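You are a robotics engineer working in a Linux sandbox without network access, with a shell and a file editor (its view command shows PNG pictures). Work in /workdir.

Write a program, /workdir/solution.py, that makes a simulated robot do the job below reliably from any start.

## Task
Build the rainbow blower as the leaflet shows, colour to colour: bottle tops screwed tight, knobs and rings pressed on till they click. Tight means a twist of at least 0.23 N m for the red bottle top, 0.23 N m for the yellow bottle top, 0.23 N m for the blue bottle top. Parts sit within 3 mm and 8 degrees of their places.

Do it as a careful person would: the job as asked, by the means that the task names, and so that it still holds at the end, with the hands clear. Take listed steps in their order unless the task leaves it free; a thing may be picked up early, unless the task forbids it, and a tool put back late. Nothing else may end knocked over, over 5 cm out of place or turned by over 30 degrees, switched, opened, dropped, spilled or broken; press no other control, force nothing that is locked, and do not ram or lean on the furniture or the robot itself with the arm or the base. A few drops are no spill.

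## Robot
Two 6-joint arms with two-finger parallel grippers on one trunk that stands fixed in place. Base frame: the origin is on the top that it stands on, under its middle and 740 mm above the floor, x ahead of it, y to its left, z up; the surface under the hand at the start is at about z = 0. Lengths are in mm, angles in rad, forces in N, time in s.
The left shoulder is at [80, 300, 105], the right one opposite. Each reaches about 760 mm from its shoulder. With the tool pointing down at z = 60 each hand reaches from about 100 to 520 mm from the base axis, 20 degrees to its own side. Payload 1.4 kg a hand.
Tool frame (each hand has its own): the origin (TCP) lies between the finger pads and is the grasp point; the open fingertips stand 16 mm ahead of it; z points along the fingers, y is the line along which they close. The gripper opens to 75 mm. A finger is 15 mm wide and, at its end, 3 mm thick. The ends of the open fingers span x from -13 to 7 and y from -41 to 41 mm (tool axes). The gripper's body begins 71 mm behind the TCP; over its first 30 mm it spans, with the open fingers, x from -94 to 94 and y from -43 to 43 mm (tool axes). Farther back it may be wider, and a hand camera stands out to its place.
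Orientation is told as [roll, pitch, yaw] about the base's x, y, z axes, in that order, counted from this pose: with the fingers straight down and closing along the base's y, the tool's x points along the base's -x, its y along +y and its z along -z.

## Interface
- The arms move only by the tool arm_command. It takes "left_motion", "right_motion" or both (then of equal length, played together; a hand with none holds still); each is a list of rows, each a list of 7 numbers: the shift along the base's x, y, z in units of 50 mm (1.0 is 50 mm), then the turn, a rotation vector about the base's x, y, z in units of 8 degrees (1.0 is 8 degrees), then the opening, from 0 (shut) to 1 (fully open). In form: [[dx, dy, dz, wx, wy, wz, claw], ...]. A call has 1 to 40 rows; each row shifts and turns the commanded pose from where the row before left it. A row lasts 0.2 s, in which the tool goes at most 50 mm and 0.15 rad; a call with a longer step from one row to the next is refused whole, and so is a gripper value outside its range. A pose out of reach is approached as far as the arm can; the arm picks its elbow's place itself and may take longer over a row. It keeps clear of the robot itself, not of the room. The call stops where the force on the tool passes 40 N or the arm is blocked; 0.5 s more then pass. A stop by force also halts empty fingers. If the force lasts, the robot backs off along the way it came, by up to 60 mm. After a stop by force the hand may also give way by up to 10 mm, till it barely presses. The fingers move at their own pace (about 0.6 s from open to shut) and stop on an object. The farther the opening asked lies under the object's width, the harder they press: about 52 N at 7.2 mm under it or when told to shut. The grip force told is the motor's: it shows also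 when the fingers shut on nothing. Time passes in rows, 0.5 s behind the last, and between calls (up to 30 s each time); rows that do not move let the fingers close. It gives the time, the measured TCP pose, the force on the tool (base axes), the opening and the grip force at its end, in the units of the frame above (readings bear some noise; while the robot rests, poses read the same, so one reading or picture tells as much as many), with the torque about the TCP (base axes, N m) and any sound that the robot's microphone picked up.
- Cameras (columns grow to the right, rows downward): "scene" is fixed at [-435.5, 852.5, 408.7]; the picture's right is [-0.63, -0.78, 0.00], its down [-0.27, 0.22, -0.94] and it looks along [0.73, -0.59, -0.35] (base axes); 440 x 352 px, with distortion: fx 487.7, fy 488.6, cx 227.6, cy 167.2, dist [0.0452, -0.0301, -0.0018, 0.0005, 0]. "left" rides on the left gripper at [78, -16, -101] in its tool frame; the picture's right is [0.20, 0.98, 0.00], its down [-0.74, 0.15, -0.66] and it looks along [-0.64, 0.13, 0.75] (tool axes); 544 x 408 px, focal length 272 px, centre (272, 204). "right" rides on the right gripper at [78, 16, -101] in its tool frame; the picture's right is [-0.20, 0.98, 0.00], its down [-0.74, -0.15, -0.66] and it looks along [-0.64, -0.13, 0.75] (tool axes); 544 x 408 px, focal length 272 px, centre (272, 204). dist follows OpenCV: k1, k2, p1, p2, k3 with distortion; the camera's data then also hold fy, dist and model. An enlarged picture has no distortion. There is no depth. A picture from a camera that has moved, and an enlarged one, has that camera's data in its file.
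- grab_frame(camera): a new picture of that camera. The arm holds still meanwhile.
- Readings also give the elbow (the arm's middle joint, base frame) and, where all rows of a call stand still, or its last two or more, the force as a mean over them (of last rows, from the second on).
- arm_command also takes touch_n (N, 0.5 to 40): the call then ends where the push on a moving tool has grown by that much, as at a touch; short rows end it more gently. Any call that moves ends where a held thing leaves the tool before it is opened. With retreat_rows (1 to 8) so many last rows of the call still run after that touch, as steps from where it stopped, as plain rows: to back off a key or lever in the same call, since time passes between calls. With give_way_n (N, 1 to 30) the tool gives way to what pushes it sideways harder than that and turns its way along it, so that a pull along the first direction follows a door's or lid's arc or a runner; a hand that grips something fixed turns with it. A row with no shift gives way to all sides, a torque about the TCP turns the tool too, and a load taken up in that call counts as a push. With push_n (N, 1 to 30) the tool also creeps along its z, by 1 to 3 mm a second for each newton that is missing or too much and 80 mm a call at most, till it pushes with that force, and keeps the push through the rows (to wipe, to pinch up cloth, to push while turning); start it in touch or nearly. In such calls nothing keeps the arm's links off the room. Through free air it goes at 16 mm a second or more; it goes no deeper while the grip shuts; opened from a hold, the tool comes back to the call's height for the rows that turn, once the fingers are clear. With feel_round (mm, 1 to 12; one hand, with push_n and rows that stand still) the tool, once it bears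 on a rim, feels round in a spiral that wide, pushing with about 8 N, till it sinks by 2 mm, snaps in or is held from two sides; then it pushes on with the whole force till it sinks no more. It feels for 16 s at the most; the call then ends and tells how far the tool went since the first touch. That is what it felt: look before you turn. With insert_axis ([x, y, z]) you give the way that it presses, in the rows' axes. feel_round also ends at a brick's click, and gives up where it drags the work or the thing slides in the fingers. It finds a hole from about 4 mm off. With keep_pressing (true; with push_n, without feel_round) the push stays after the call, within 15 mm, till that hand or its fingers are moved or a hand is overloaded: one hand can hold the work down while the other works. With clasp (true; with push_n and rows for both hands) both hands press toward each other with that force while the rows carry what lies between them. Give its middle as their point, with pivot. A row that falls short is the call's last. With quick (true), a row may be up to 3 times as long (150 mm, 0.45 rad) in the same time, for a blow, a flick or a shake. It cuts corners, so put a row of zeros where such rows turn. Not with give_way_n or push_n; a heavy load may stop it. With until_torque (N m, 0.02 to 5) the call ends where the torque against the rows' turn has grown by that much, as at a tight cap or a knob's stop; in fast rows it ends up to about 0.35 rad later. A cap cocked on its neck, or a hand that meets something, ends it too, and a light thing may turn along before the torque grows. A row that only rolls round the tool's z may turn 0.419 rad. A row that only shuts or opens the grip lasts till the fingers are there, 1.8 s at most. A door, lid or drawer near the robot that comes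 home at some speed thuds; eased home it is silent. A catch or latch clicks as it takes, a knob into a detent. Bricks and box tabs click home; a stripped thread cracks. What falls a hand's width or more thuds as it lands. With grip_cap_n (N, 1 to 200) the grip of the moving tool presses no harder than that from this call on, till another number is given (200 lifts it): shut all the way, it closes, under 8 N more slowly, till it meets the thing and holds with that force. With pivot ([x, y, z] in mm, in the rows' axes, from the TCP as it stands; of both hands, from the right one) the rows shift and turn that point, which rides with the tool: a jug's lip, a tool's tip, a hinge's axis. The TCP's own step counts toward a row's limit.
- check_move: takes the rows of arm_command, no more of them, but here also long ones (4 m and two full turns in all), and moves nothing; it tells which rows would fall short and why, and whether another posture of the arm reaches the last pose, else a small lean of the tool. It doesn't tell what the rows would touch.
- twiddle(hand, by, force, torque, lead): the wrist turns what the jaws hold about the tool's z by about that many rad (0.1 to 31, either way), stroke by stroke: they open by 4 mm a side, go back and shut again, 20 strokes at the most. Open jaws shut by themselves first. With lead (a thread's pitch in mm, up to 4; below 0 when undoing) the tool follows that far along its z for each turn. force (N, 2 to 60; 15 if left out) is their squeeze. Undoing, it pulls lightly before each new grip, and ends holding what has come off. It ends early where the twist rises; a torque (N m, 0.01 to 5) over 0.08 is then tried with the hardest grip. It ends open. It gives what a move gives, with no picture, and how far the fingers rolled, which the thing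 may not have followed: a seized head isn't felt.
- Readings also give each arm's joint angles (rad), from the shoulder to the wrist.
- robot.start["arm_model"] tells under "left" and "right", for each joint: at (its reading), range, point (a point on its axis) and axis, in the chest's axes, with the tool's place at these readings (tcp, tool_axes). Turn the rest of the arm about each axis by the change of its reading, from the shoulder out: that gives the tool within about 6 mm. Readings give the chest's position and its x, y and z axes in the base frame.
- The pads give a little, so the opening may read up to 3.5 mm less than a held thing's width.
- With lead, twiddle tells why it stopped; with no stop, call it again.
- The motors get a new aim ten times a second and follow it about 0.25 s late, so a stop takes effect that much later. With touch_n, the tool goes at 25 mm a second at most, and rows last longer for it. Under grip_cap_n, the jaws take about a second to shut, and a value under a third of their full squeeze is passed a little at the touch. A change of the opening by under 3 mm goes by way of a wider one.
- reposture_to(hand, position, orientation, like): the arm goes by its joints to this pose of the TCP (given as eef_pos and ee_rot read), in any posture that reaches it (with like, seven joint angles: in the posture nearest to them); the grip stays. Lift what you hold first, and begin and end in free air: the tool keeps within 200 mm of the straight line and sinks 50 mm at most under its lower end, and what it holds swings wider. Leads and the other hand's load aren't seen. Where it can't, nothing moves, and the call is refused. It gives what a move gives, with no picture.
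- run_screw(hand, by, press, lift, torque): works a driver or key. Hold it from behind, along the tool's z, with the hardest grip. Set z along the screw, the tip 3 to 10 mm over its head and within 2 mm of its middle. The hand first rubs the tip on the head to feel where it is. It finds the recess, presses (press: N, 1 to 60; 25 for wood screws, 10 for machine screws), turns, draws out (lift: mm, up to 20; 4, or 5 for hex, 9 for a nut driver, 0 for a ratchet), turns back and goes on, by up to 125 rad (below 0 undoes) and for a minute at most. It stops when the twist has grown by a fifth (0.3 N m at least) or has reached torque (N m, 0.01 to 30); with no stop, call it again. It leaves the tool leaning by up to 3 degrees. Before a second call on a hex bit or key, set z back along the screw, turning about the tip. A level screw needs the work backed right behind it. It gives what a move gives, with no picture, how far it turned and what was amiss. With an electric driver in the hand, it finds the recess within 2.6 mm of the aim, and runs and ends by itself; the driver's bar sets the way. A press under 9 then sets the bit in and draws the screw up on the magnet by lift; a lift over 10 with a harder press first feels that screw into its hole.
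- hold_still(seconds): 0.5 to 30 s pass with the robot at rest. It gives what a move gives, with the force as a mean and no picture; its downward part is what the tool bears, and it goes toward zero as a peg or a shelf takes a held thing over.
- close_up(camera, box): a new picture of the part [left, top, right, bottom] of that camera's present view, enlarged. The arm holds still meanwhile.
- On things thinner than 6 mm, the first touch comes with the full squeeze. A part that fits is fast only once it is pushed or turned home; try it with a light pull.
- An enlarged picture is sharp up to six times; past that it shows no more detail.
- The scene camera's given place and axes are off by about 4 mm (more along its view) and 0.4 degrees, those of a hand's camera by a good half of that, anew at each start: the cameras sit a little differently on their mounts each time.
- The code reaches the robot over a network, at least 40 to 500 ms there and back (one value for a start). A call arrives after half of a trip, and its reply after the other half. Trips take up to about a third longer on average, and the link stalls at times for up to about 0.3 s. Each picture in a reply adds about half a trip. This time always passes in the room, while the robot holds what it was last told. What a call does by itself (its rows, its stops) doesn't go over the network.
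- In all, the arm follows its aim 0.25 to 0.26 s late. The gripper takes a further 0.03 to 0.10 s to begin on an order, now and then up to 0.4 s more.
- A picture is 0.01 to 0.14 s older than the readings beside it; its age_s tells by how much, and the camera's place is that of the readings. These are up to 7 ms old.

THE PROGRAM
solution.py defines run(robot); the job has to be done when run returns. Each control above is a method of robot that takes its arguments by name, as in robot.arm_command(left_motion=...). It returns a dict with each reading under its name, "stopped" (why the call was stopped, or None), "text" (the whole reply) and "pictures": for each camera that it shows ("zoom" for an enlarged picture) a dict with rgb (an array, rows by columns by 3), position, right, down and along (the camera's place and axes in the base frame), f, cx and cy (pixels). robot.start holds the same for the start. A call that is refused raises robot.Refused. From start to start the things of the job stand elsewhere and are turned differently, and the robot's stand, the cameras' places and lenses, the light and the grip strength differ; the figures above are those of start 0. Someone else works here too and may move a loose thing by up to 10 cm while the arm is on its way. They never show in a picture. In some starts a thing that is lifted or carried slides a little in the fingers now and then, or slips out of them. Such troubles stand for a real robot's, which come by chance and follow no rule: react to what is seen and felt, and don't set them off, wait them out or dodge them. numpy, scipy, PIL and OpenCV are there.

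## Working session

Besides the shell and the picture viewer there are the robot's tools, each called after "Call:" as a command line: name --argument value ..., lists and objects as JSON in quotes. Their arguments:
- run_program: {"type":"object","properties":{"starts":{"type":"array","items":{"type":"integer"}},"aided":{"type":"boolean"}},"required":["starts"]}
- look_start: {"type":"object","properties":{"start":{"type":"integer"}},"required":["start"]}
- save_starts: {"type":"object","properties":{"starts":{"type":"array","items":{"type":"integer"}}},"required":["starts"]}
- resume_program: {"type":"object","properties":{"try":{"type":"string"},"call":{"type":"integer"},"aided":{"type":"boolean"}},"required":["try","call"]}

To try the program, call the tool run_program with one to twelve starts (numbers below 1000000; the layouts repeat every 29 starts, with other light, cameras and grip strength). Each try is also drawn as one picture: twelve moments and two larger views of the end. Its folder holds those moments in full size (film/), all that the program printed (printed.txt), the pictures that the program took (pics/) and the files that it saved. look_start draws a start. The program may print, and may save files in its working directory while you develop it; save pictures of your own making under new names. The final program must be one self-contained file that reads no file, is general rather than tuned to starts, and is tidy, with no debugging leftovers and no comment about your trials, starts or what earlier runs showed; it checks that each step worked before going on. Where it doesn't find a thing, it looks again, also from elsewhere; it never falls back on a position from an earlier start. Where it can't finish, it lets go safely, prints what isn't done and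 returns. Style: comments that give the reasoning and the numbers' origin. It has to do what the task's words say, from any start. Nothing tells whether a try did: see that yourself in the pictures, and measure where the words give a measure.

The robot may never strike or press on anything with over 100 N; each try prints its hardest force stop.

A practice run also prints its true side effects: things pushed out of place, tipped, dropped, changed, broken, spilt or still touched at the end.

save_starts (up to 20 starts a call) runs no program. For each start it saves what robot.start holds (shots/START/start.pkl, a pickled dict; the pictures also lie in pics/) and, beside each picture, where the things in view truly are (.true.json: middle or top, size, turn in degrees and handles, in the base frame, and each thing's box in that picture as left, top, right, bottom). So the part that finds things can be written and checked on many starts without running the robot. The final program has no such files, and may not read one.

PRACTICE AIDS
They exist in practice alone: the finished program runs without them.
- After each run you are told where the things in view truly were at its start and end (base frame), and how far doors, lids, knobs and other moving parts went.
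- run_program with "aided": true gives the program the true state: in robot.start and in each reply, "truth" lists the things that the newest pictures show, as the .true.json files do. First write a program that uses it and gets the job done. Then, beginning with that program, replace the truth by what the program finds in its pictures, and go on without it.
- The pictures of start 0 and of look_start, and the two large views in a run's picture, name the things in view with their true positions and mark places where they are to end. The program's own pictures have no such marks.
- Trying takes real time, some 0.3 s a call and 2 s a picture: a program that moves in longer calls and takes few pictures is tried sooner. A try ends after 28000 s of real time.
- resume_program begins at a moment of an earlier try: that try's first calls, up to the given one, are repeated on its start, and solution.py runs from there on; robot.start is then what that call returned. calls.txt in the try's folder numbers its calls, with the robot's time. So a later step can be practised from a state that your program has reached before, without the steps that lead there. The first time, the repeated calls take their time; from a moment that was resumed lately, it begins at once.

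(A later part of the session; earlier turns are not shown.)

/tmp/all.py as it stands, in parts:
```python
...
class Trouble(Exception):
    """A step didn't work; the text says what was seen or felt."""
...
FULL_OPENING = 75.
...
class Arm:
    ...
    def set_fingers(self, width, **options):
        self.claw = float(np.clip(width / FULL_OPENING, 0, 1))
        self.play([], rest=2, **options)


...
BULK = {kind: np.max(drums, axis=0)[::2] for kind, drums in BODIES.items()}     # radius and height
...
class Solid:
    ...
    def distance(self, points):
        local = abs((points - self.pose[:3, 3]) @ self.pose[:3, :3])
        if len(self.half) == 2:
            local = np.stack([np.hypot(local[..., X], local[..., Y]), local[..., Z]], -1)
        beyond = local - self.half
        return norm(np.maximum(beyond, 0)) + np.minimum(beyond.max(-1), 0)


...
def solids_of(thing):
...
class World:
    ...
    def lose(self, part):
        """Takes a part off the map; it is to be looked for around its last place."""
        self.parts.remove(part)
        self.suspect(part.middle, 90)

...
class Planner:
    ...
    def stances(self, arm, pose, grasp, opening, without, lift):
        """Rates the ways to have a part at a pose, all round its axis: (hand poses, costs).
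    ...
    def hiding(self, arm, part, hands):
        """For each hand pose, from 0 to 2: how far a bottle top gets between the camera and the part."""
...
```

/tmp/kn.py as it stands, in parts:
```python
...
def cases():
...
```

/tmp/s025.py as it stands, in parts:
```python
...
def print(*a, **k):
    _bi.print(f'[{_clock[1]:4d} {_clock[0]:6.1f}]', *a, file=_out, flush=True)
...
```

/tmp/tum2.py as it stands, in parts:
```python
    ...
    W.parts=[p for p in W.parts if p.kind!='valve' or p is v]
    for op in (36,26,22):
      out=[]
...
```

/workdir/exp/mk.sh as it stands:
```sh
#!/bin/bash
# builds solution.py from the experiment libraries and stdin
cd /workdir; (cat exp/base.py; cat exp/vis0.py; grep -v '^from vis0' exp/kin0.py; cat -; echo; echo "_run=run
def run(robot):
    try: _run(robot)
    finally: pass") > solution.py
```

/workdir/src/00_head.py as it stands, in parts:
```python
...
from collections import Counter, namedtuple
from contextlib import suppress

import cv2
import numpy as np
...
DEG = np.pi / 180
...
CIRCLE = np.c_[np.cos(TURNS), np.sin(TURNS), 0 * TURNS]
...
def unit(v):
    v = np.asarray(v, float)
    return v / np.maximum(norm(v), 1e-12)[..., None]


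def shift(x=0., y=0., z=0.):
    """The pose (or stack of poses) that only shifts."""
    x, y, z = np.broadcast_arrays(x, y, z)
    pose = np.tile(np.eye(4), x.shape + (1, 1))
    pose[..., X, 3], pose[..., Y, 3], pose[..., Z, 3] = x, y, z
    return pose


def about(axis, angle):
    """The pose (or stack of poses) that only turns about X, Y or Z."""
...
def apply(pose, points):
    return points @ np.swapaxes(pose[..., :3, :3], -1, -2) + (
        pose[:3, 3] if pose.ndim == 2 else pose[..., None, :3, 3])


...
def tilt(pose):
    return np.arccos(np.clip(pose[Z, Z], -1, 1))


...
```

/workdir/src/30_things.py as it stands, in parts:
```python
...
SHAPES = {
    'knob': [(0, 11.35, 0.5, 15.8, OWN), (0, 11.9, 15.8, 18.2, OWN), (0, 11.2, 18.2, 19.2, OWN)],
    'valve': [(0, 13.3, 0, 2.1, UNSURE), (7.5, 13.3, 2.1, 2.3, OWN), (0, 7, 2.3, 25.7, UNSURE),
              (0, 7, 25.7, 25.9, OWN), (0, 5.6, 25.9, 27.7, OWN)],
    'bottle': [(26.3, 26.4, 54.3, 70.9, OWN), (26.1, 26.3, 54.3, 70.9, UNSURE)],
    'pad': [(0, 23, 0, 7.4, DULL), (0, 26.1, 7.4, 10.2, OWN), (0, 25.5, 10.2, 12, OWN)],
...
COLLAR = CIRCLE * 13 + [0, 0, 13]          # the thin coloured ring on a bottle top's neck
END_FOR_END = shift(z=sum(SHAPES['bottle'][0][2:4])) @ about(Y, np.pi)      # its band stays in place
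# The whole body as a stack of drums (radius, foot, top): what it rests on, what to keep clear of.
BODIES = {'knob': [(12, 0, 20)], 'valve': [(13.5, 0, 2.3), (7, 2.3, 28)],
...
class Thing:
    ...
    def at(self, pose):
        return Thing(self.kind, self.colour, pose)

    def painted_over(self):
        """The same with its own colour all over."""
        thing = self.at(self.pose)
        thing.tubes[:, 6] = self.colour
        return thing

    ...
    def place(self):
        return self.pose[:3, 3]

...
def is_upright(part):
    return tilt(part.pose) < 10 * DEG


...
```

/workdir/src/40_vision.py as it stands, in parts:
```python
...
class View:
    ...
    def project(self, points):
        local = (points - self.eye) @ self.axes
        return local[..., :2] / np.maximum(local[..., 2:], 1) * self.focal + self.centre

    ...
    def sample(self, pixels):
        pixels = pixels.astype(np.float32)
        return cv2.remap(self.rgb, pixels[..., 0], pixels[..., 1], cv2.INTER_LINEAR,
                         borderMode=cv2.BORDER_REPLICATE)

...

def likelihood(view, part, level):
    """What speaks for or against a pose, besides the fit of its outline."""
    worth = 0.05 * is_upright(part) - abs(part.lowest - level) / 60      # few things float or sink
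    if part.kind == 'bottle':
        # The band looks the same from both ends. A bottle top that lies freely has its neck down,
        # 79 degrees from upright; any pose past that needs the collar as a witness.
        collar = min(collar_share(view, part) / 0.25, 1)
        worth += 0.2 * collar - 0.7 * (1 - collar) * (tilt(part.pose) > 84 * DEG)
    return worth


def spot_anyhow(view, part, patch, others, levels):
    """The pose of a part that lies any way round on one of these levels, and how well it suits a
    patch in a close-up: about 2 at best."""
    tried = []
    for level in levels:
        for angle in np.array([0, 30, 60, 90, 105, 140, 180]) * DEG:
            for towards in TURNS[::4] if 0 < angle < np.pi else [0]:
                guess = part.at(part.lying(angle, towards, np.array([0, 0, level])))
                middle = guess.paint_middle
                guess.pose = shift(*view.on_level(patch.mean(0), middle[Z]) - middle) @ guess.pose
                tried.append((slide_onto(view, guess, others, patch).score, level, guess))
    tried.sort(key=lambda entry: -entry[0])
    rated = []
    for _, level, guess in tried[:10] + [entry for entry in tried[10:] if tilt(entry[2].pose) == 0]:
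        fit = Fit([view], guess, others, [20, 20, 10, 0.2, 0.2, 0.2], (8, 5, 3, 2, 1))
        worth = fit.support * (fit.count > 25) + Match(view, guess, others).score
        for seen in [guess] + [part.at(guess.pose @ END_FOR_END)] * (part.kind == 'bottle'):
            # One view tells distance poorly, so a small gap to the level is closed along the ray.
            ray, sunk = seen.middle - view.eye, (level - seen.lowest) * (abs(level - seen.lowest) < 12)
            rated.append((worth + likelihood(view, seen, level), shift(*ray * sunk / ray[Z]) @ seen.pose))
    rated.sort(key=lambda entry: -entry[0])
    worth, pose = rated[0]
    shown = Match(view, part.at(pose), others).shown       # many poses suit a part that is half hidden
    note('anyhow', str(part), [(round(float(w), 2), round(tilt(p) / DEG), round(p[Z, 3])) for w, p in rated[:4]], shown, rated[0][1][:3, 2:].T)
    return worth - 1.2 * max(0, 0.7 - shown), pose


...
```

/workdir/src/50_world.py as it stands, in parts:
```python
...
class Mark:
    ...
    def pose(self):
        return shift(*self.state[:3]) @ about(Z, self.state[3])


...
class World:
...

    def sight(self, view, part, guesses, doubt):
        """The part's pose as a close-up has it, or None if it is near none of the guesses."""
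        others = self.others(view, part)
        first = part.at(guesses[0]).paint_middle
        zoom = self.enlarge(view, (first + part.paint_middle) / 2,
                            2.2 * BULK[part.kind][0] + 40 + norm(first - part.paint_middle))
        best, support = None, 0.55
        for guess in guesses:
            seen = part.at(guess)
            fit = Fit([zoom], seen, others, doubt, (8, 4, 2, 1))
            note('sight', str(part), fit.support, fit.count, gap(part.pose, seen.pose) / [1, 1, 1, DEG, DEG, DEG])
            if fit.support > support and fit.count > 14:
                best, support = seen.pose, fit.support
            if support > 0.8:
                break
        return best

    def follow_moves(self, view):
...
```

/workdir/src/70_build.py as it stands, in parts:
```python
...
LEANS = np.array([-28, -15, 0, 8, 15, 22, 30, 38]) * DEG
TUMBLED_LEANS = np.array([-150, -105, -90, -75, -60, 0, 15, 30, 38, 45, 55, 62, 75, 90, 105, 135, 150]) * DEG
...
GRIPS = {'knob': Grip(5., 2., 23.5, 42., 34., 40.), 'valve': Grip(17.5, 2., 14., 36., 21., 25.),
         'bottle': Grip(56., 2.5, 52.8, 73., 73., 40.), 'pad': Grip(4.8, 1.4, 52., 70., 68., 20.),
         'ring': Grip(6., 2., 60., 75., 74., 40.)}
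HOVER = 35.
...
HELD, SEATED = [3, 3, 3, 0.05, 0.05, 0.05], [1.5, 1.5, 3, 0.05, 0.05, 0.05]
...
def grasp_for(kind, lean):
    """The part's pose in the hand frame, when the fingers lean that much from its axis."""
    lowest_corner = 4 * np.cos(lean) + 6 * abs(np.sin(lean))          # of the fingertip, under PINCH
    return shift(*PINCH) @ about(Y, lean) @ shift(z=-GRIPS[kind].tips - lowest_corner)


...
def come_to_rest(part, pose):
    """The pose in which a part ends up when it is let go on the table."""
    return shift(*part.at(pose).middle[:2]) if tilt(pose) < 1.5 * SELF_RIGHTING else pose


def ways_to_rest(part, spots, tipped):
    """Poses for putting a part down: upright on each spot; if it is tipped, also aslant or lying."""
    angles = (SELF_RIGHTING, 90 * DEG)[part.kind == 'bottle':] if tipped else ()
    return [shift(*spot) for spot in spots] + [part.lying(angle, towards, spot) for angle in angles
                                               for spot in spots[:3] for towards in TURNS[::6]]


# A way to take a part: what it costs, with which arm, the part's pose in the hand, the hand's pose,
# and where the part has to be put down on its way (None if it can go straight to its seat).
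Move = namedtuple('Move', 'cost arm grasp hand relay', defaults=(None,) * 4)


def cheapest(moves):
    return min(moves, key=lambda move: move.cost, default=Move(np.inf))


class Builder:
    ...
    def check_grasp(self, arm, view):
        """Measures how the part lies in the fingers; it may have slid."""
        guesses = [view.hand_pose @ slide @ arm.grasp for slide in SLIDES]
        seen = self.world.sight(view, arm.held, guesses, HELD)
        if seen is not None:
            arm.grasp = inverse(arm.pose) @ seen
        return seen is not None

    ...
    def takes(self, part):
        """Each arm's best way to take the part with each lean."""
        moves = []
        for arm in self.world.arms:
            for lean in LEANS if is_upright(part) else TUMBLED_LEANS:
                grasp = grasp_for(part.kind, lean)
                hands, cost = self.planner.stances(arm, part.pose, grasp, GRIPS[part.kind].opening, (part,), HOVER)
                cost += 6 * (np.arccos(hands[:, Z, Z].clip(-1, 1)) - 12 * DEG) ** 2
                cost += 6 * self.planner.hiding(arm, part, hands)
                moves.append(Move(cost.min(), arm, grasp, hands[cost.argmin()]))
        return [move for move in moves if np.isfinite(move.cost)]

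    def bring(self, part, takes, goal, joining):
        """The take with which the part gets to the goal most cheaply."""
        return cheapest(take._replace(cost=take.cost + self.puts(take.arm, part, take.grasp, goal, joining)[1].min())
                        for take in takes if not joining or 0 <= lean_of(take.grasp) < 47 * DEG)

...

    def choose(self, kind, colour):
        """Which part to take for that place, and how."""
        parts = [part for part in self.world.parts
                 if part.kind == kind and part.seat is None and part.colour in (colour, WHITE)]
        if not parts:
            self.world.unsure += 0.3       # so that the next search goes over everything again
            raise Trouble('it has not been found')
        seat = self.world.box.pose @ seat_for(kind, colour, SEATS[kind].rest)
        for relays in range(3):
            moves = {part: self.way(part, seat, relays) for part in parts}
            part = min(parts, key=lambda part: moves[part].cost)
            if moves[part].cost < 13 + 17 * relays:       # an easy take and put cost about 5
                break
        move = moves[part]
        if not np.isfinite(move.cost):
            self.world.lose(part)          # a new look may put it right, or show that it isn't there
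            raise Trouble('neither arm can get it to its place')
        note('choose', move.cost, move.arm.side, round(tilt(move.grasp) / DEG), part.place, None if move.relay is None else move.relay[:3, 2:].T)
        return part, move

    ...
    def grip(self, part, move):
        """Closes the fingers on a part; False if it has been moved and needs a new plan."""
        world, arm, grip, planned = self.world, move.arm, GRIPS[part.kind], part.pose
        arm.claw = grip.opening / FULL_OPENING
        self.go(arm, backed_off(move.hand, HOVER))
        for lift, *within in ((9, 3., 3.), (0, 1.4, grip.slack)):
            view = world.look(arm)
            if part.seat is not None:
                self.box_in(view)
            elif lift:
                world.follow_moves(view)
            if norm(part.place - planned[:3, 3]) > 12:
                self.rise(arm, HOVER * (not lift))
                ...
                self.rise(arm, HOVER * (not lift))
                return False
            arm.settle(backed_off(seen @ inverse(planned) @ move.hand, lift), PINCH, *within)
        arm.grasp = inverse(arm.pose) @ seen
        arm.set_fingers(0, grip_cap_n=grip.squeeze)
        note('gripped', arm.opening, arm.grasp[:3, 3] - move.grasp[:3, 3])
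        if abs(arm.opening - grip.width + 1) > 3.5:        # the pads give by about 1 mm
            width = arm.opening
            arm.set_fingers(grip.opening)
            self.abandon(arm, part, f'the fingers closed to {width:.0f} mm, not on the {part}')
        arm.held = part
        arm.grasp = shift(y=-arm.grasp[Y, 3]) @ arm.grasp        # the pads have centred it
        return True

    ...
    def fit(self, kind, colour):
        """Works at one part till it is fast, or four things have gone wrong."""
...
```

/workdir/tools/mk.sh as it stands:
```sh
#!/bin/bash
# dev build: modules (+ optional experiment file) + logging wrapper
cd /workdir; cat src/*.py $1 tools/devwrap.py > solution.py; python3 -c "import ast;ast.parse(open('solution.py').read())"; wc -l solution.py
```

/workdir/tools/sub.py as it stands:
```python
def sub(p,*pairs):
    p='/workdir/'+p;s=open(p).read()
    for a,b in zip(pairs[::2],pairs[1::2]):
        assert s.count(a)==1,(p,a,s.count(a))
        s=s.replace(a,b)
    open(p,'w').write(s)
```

```bash
cd /workdir; cp -r src /tmp/src_025; cat > /tmp/ed.py <<'E'
exec(open('/workdir/tools/sub.py').read())
sub('src/30_things.py',
"""END_FOR_END = shift(z=sum(SHAPES['bottle'][0][2:4])) @ about(Y, np.pi)      # its band stays in place
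""","",
"""    def painted_over(self):
""","""    def end_for_end(self):
        \"\"\"The same turned over, with its paint still in the same place.\"\"\"
        return self.at(self.pose @ shift(z=self.tubes[:, 4].min() + self.tubes[:, 5].max()) @ about(Y, np.pi))

    def painted_over(self):
""")
sub('src/40_vision.py',
'''def likelihood(view, part, level):
''','''def end_face(view, knob):
    """How unevenly the end that a knob should show is lit, and whether it is plainly the other end.

    A flat face varies by about 2 % in brightness, the round side by 15 % or more. Only the foot
    has a bore, which is less than half as bright."""
    facing = unit(view.eye - knob.middle) @ knob.pose[:3, Z]
    rings = CIRCLE * np.array([2, 7, 9.5])[:, None, None] + [0, 0, 19 * (facing > 0)]
    light = np.log(view.sample(view.project(apply(knob.pose, rings))).max(-1) + 6)
    light -= np.median(light[1:])
    uneven, bore = abs(light[1:]).mean(), light[0].mean() < -0.4
    note('face', facing, float(uneven), float(light[0].mean()))
    return uneven, uneven < 0.07 and abs(facing) > 0.5 and bore == (facing > 0)


def likelihood(view, part, level):
''',
'''    if part.kind == 'bottle':
        # The band looks''','''    if part.kind == 'knob':
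        # Its outline suits four poses. Left to itself it rests on an end or on its side.
        uneven, wrong_end = end_face(view, part)
        worth -= 1.5 * uneven + 0.3 * wrong_end + 0.15 * abs(np.sin(2 * tilt(part.pose)))
    if part.kind == 'bottle':
        # The band looks''',
"""        for seen in [guess] + [part.at(guess.pose @ END_FOR_END)] * (part.kind == 'bottle'):
""","""        for seen in [guess] + [guess.end_for_end()] * (part.kind in ('knob', 'bottle')):
""")
sub('src/50_world.py',
'''    def sight(self, view, part, guesses, doubt):
        """The part's pose as a close-up has it, or None if it is near none of the guesses."""
''','''    def sight(self, view, part, guesses, doubt, favour=0.):
        """The part's pose as a close-up has it, or None if it is near none of the guesses.

        favour: by how much another guess has to fit better than the first."""
''',
'''                best, support = seen.pose, fit.support
            if support > 0.8:
                break
        return best
''','''                best, support = seen, fit.support + favour * (guess is guesses[0])
                if fit.support > 0.8:
                    break
        if best and part.kind == 'knob' and end_face(zoom, best)[1]:
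            best = best.end_for_end()
        return best and best.pose
''')
sub('src/70_build.py',
'''        seen = self.world.sight(view, arm.held, guesses, HELD)
''','''        # Before a fitting of its own colour a part shows little outline, and a turned pose may fit
        # a tenth better by chance. A real slide costs the old pose far more than that.
        seen = self.world.sight(view, arm.held, guesses, HELD, favour=0.18)
''',
'''# A way to take a part: what it costs, with which arm, the part's pose in the hand, the hand's pose,
# and where the part has to be put down on its way (None if it can go straight to its seat).
Move = namedtuple('Move', 'cost arm grasp hand relay', defaults=(None,) * 4)
''','''# A way to take a part: what it costs, with which arm, the part's pose in the hand, the hand's pose and
# opening, and where the part has to be put down on its way (None if it can go straight to its seat).
Move = namedtuple('Move', 'cost arm grasp hand opening relay', defaults=(None,) * 5)
''',
'''        """Each arm's best way to take the part with each lean."""
        moves = []
        for arm in self.world.arms:
            for lean in LEANS if is_upright(part) else TUMBLED_LEANS:
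                grasp = grasp_for(part.kind, lean)
                hands, cost = self.planner.stances(arm, part.pose, grasp, GRIPS[part.kind].opening, (part,), HOVER)
                cost += 6 * (np.arccos(hands[:, Z, Z].clip(-1, 1)) - 12 * DEG) ** 2
                cost += 6 * self.planner.hiding(arm, part, hands)
                moves.append(Move(cost.min(), arm, grasp, hands[cost.argmin()]))
        return [move for move in moves if np.isfinite(move.cost)]
''','''        """Each arm's best way to take the part with each lean; if hemmed in, with 5 mm a side to spare."""
        grip, moves = GRIPS[part.kind], []
        for opening in (grip.opening, grip.width + 10):
            for arm, lean in product(self.world.arms, LEANS if is_upright(part) else TUMBLED_LEANS):
                grasp = grasp_for(part.kind, lean)
                hands, cost = self.planner.stances(arm, part.pose, grasp, opening, (part,), HOVER)
                cost += 6 * (np.arccos(hands[:, Z, Z].clip(-1, 1)) - 12 * DEG) ** 2
                cost += 6 * self.planner.hiding(arm, part, hands)
                if np.isfinite(cost.min()):
                    moves.append(Move(cost.min(), arm, grasp, hands[cost.argmin()], opening))
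            if moves:
                break
        return moves
''',
'''        arm.claw = grip.opening / FULL_OPENING
''','''        arm.claw = move.opening / FULL_OPENING
''',
'''            arm.set_fingers(grip.opening)
''','''            arm.set_fingers(move.opening)
''',
'''                                  hands[cost.argmin()]))
        move = cheapest(moves)''','''                                  hands[cost.argmin()], GRIPS[part.kind].opening))
        move = cheapest(moves)''')
sub('src/00_head.py',"from contextlib import suppress\n","from contextlib import suppress\nfrom itertools import product\n")
E
python3 /tmp/ed.py; cat > /tmp/kn2.py <<'E'
__name__='x'
exec(open('/tmp/kn.py').read())
out=[]
def note(*a):
    if a[0]=='anyhow': out.append(a[2])
for c in cases():
    if c['t'] is None or c['old'][0]<1 or c['p'].kind!='knob': continue
    w,p=spot_anyhow(c['v'],c['p'],c['patch'],c['o'],c['levels'])
    print(c['run'],c['n'],'true',c['t']['tilt'],'old',round(c['old'][0],2),round(tilt(c['old'][1])/DEG),'new',round(w,2),round(tilt(p)/DEG),(c['p'].at(p).middle-c['t']['centre']).round(),[x[:2] for x in out[-1]])
E
timeout 500 python3 /tmp/kn2.py
```

```text
025_start0 69 true 180 old 1.44 6 new 1.24 7 [-1. -3.  1.] [(1.4, 7), (1.39, 7), (1.36, 173), (1.36, 6)]
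025_start0 73 true 180 old 1.91 97 new 1.8 177 [-0. -1.  1.] [(1.8, 177), (1.71, 177), (1.54, 3), (1.54, 97)]
025_start0 83 true 180 old 1.96 110 new 1.86 177 [ 0. -3.  1.] [(1.86, 177), (1.62, 176), (1.61, 174), (1.61, 3)]
025_start1 76 true 0 old 1.88 89 new 1.84 4 [0. 0. 1.] [(1.84, 4), (1.73, 1), (1.58, 91), (1.57, 89)]
025_start1 86 true 0 old 1.9 175 new 1.88 5 [-1. -1.  1.] [(1.88, 5), (1.77, 3), (1.73, 1), (1.54, 175)]
025_start11 77 true 0 old 1.94 2 new 1.91 1 [1. 2. 0.] [(1.91, 1), (1.9, 2), (1.9, 2), (1.89, 2)]
025_start12 75 true 19 old 1.72 19 new 1.59 19 [ 7.  4. -6.] [(1.59, 19), (1.58, 19), (1.56, 18), (1.56, 18)]
025_start2 67 true 0 old 1.9 1 new 1.89 1 [-0.  1.  0.] [(1.89, 1), (1.89, 1), (1.55, 179), (1.54, 179)]
025_start3 68 true 90 old 1.71 122 new 1.28 122 [2. 0. 3.] [(1.28, 122), (1.28, 122), (1.27, 58), (1.27, 58)]
025_start3 77 true 90 old 1.91 88 new 1.81 88 [ 0. -2.  0.] [(1.81, 88), (1.81, 88), (1.67, 87), (1.66, 87)]
025_start4 77 true 180 old 1.97 98 new 1.89 177 [-0. -0.  1.] [(1.89, 177), (1.78, 177), (1.74, 85), (1.74, 95)]
025_start4 89 true 180 old 1.91 111 new 1.75 175 [ 1. -0.  1.] [(1.75, 175), (1.74, 173), (1.71, 174), (1.71, 173)]
025_start4 99 true 180 old 1.36 65 new 1.09 115 [-5. -1.  5.] [(1.09, 115), (1.09, 65), (1.07, 2), (1.03, 178)]
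025_start4 102 true 180 old 1.96 100 new 1.87 178 [ 1. -1.  0.] [(1.87, 178), (1.68, 176), (1.68, 175), (1.63, 175)]
025_start4 116 true 180 old 1.97 101 new 1.88 177 [ 0. -0.  1.] [(1.88, 177), (1.74, 176), (1.72, 177), (1.7, 101)]
025_start4 182 true 180 old 1.92 111 new 1.76 173 [ 1. -1.  1.] [(1.76, 173), (1.73, 175), (1.72, 174), (1.71, 173)]
025_start4 193 true 180 old 1.51 107 new 1.29 107 [-4. -1.  4.] [(1.29, 107), (1.29, 73), (1.05, 1), (1.02, 16)]
025_start4 196 true 180 old 1.96 100 new 1.88 178 [ 1. -1.  0.] [(1.88, 178), (1.7, 176), (1.65, 175), (1.64, 175)]
025_start4 206 true 180 old 1.97 98 new 1.88 177 [0. 0. 1.] [(1.88, 177), (1.73, 177), (1.72, 82), (1.72, 98)]
025_start7 68 true 90 old 1.9 156 new 1.79 90 [ 2. -1.  0.] [(1.79, 90), (1.58, 104), (1.56, 76), (1.5, 90)]
025_start7 77 true 90 old 1.84 87 new 1.64 93 [ 0. -1.  1.] [(1.64, 93), (1.63, 87), (1.54, 93), (1.53, 87)]
```

```bash
cd /workdir; cat > /tmp/ed.py <<'E'
exec(open('/workdir/tools/sub.py').read())
sub('src/70_build.py',
'''    def choose(self, kind, colour):
''','''    def make_room(self, part):
        """A loose neighbour that may hem the part in, and the move that takes it away."""
        for other in self.world.parts:
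            away = min(solid.distance(part.middle) for solid in solids_of(other)) - BULK[part.kind][0]
            if other is not part and other.seat is None and away < 25:
                takes, spots = self.takes(other), self.planner.spots(other, other.place, 5)
                move = cheapest(self.bring(other, takes, rest, False)._replace(relay=rest)
                                for rest in ways_to_rest(other, spots, not is_upright(other)))
                if np.isfinite(move.cost):
                    return other, move
        self.world.lose(part)              # a new look may put it right, or show that it isn't there
        raise Trouble('neither arm can get it to its place')

    def choose(self, kind, colour):
''',
'''        move = moves[part]
        if not np.isfinite(move.cost):
            self.world.lose(part)          # a new look may put it right, or show that it isn't there
            raise Trouble('neither arm can get it to its place')
''','''        part, move = (part, moves[part]) if np.isfinite(moves[part].cost) else self.make_room(part)
''')
E
python3 /tmp/ed.py; python3 - <<'E'
import re
t=open('/tmp/tum2.py').read()
t=t[:t.index('    for op in (36')]+'''    for k in range(3):
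        try:
            p,m=B.choose('valve',2);print(run,p,p.place,round(m.cost,1),m.opening,None if m.relay is None else m.relay[:3,2:].T)
        except Trouble as e: print(run,e);break
        if p is v: break
        p.pose=come_to_rest(p,m.relay)
'''
open('/tmp/tum3.py','w').write(t)
E
timeout 500 python3 /tmp/tum3.py
```

```text
025_start2 check valve [236.4  362.16  14.2 ] 23.5 24.0 [[  0.71  -0.71   0.  ]
 [370.1   81.9   13.5 ]]
025_start7 check valve [474.9  104.    14.52] 16.2 24.0 [[ -0.33   0.33   0.88]
 [324.65  23.35   6.34]]
025_start11 yellow bottle top [480.69 256.11  -0.04] 3.9 73.0 [[  0.   0.   1.]
 [480. 312.   0.]]
025_start11 check valve [440.68 249.56  13.94] 21.9 36.0 [[  1.    0.    0. ]
 [166.   -8.   13.5]]
```

```bash
cd /workdir; tools/mk.sh; (timeout 560 python3 tools/fake.py 2 0.1 0.02 1 > /tmp/f1.txt 2>&1 & timeout 560 python3 tools/fake.py 7 0.1 0.02 2 > /tmp/f2.txt 2>&1; wait); for f in /tmp/f1.txt /tmp/f2.txt; do grep -E "TROUBLE|Error|Traceback|built|Not done|tight" $f | cut -c1-160 | tail -12; tail -n 2 $f | cut -c1-200; echo; done
```

```text
2300 solution.py
TROUBLE blue knob: the left arm stopped in row 1 (left hand): the held thing left the tool
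TROUBLE blue knob: the left arm stopped in row 1 (left hand): the held thing left the tool
TROUBLE blue knob: the blue knob is not where it was
TROUBLE yellow knob: the left arm stopped in row 1 (left hand): the held thing left the tool
TROUBLE yellow knob: the left arm stopped in row 1 (left hand): the held thing left the tool
TROUBLE red knob: neither arm can get it to its place
TROUBLE red knob: neither arm can get it to its place
TROUBLE red knob: neither arm can get it to its place
TROUBLE red knob: neither arm can get it to its place
TROUBLE blue knob: the air box was not where it had been
TROUBLE blue knob: the left arm stopped in row 1 (left hand): the held thing left the tool
Not done: red knob, red valve, yellow valve, blue valve, red bottle, yellow bottle, blue bottle, red pad, yellow pad, blue pad, red ring, yellow ring, blue ring
Not done: red knob, red valve, yellow valve, blue valve, red bottle, yellow bottle, blue bottle, red pad, yellow pad, blue pad, red ring, yellow ring, blue ring
418 255.15141987800598

TROUBLE yellow knob: the right arm stopped in row 1 (right hand): the held thing left the tool
TROUBLE yellow knob: the right arm stopped in row 1 (right hand): the held thing left the tool
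TROUBLE yellow knob: the right arm stopped in row 1 (right hand): the held thing left the tool
TROUBLE blue knob: the right arm stopped in row 1 (right hand): the held thing left the tool
TROUBLE blue knob: the right arm stopped in row 1 (right hand): the held thing left the tool
TROUBLE blue knob: the right arm stopped in row 1 (right hand): the held thing left the tool
TROUBLE blue knob: the right arm stopped in row 1 (right hand): the held thing left the tool
TROUBLE yellow knob: the right arm stopped in row 1 (right hand): the held thing left the tool
TROUBLE yellow knob: the right arm stopped in row 1 (right hand): the held thing left the tool
TROUBLE yellow knob: the yellow knob is not where it was
TROUBLE yellow knob: the right arm stopped in row 1 (right hand): the held thing left the tool
Not done: yellow knob, red valve, yellow valve, blue valve, red bottle, yellow bottle, blue bottle, red pad, yellow pad, blue pad, red ring, yellow ring, blue r
Not done: yellow knob, red valve, yellow valve, blue valve, red bottle, yellow bottle, blue bottle, red pad, yellow pad, blue pad, red ring, yellow ring, blue ring
368 115.7593207359314
```

```bash
cd /workdir; tools/mk.sh exp/drop.py; cp solution.py runs/026_solution.py
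```

```text
2331 solution.py
```

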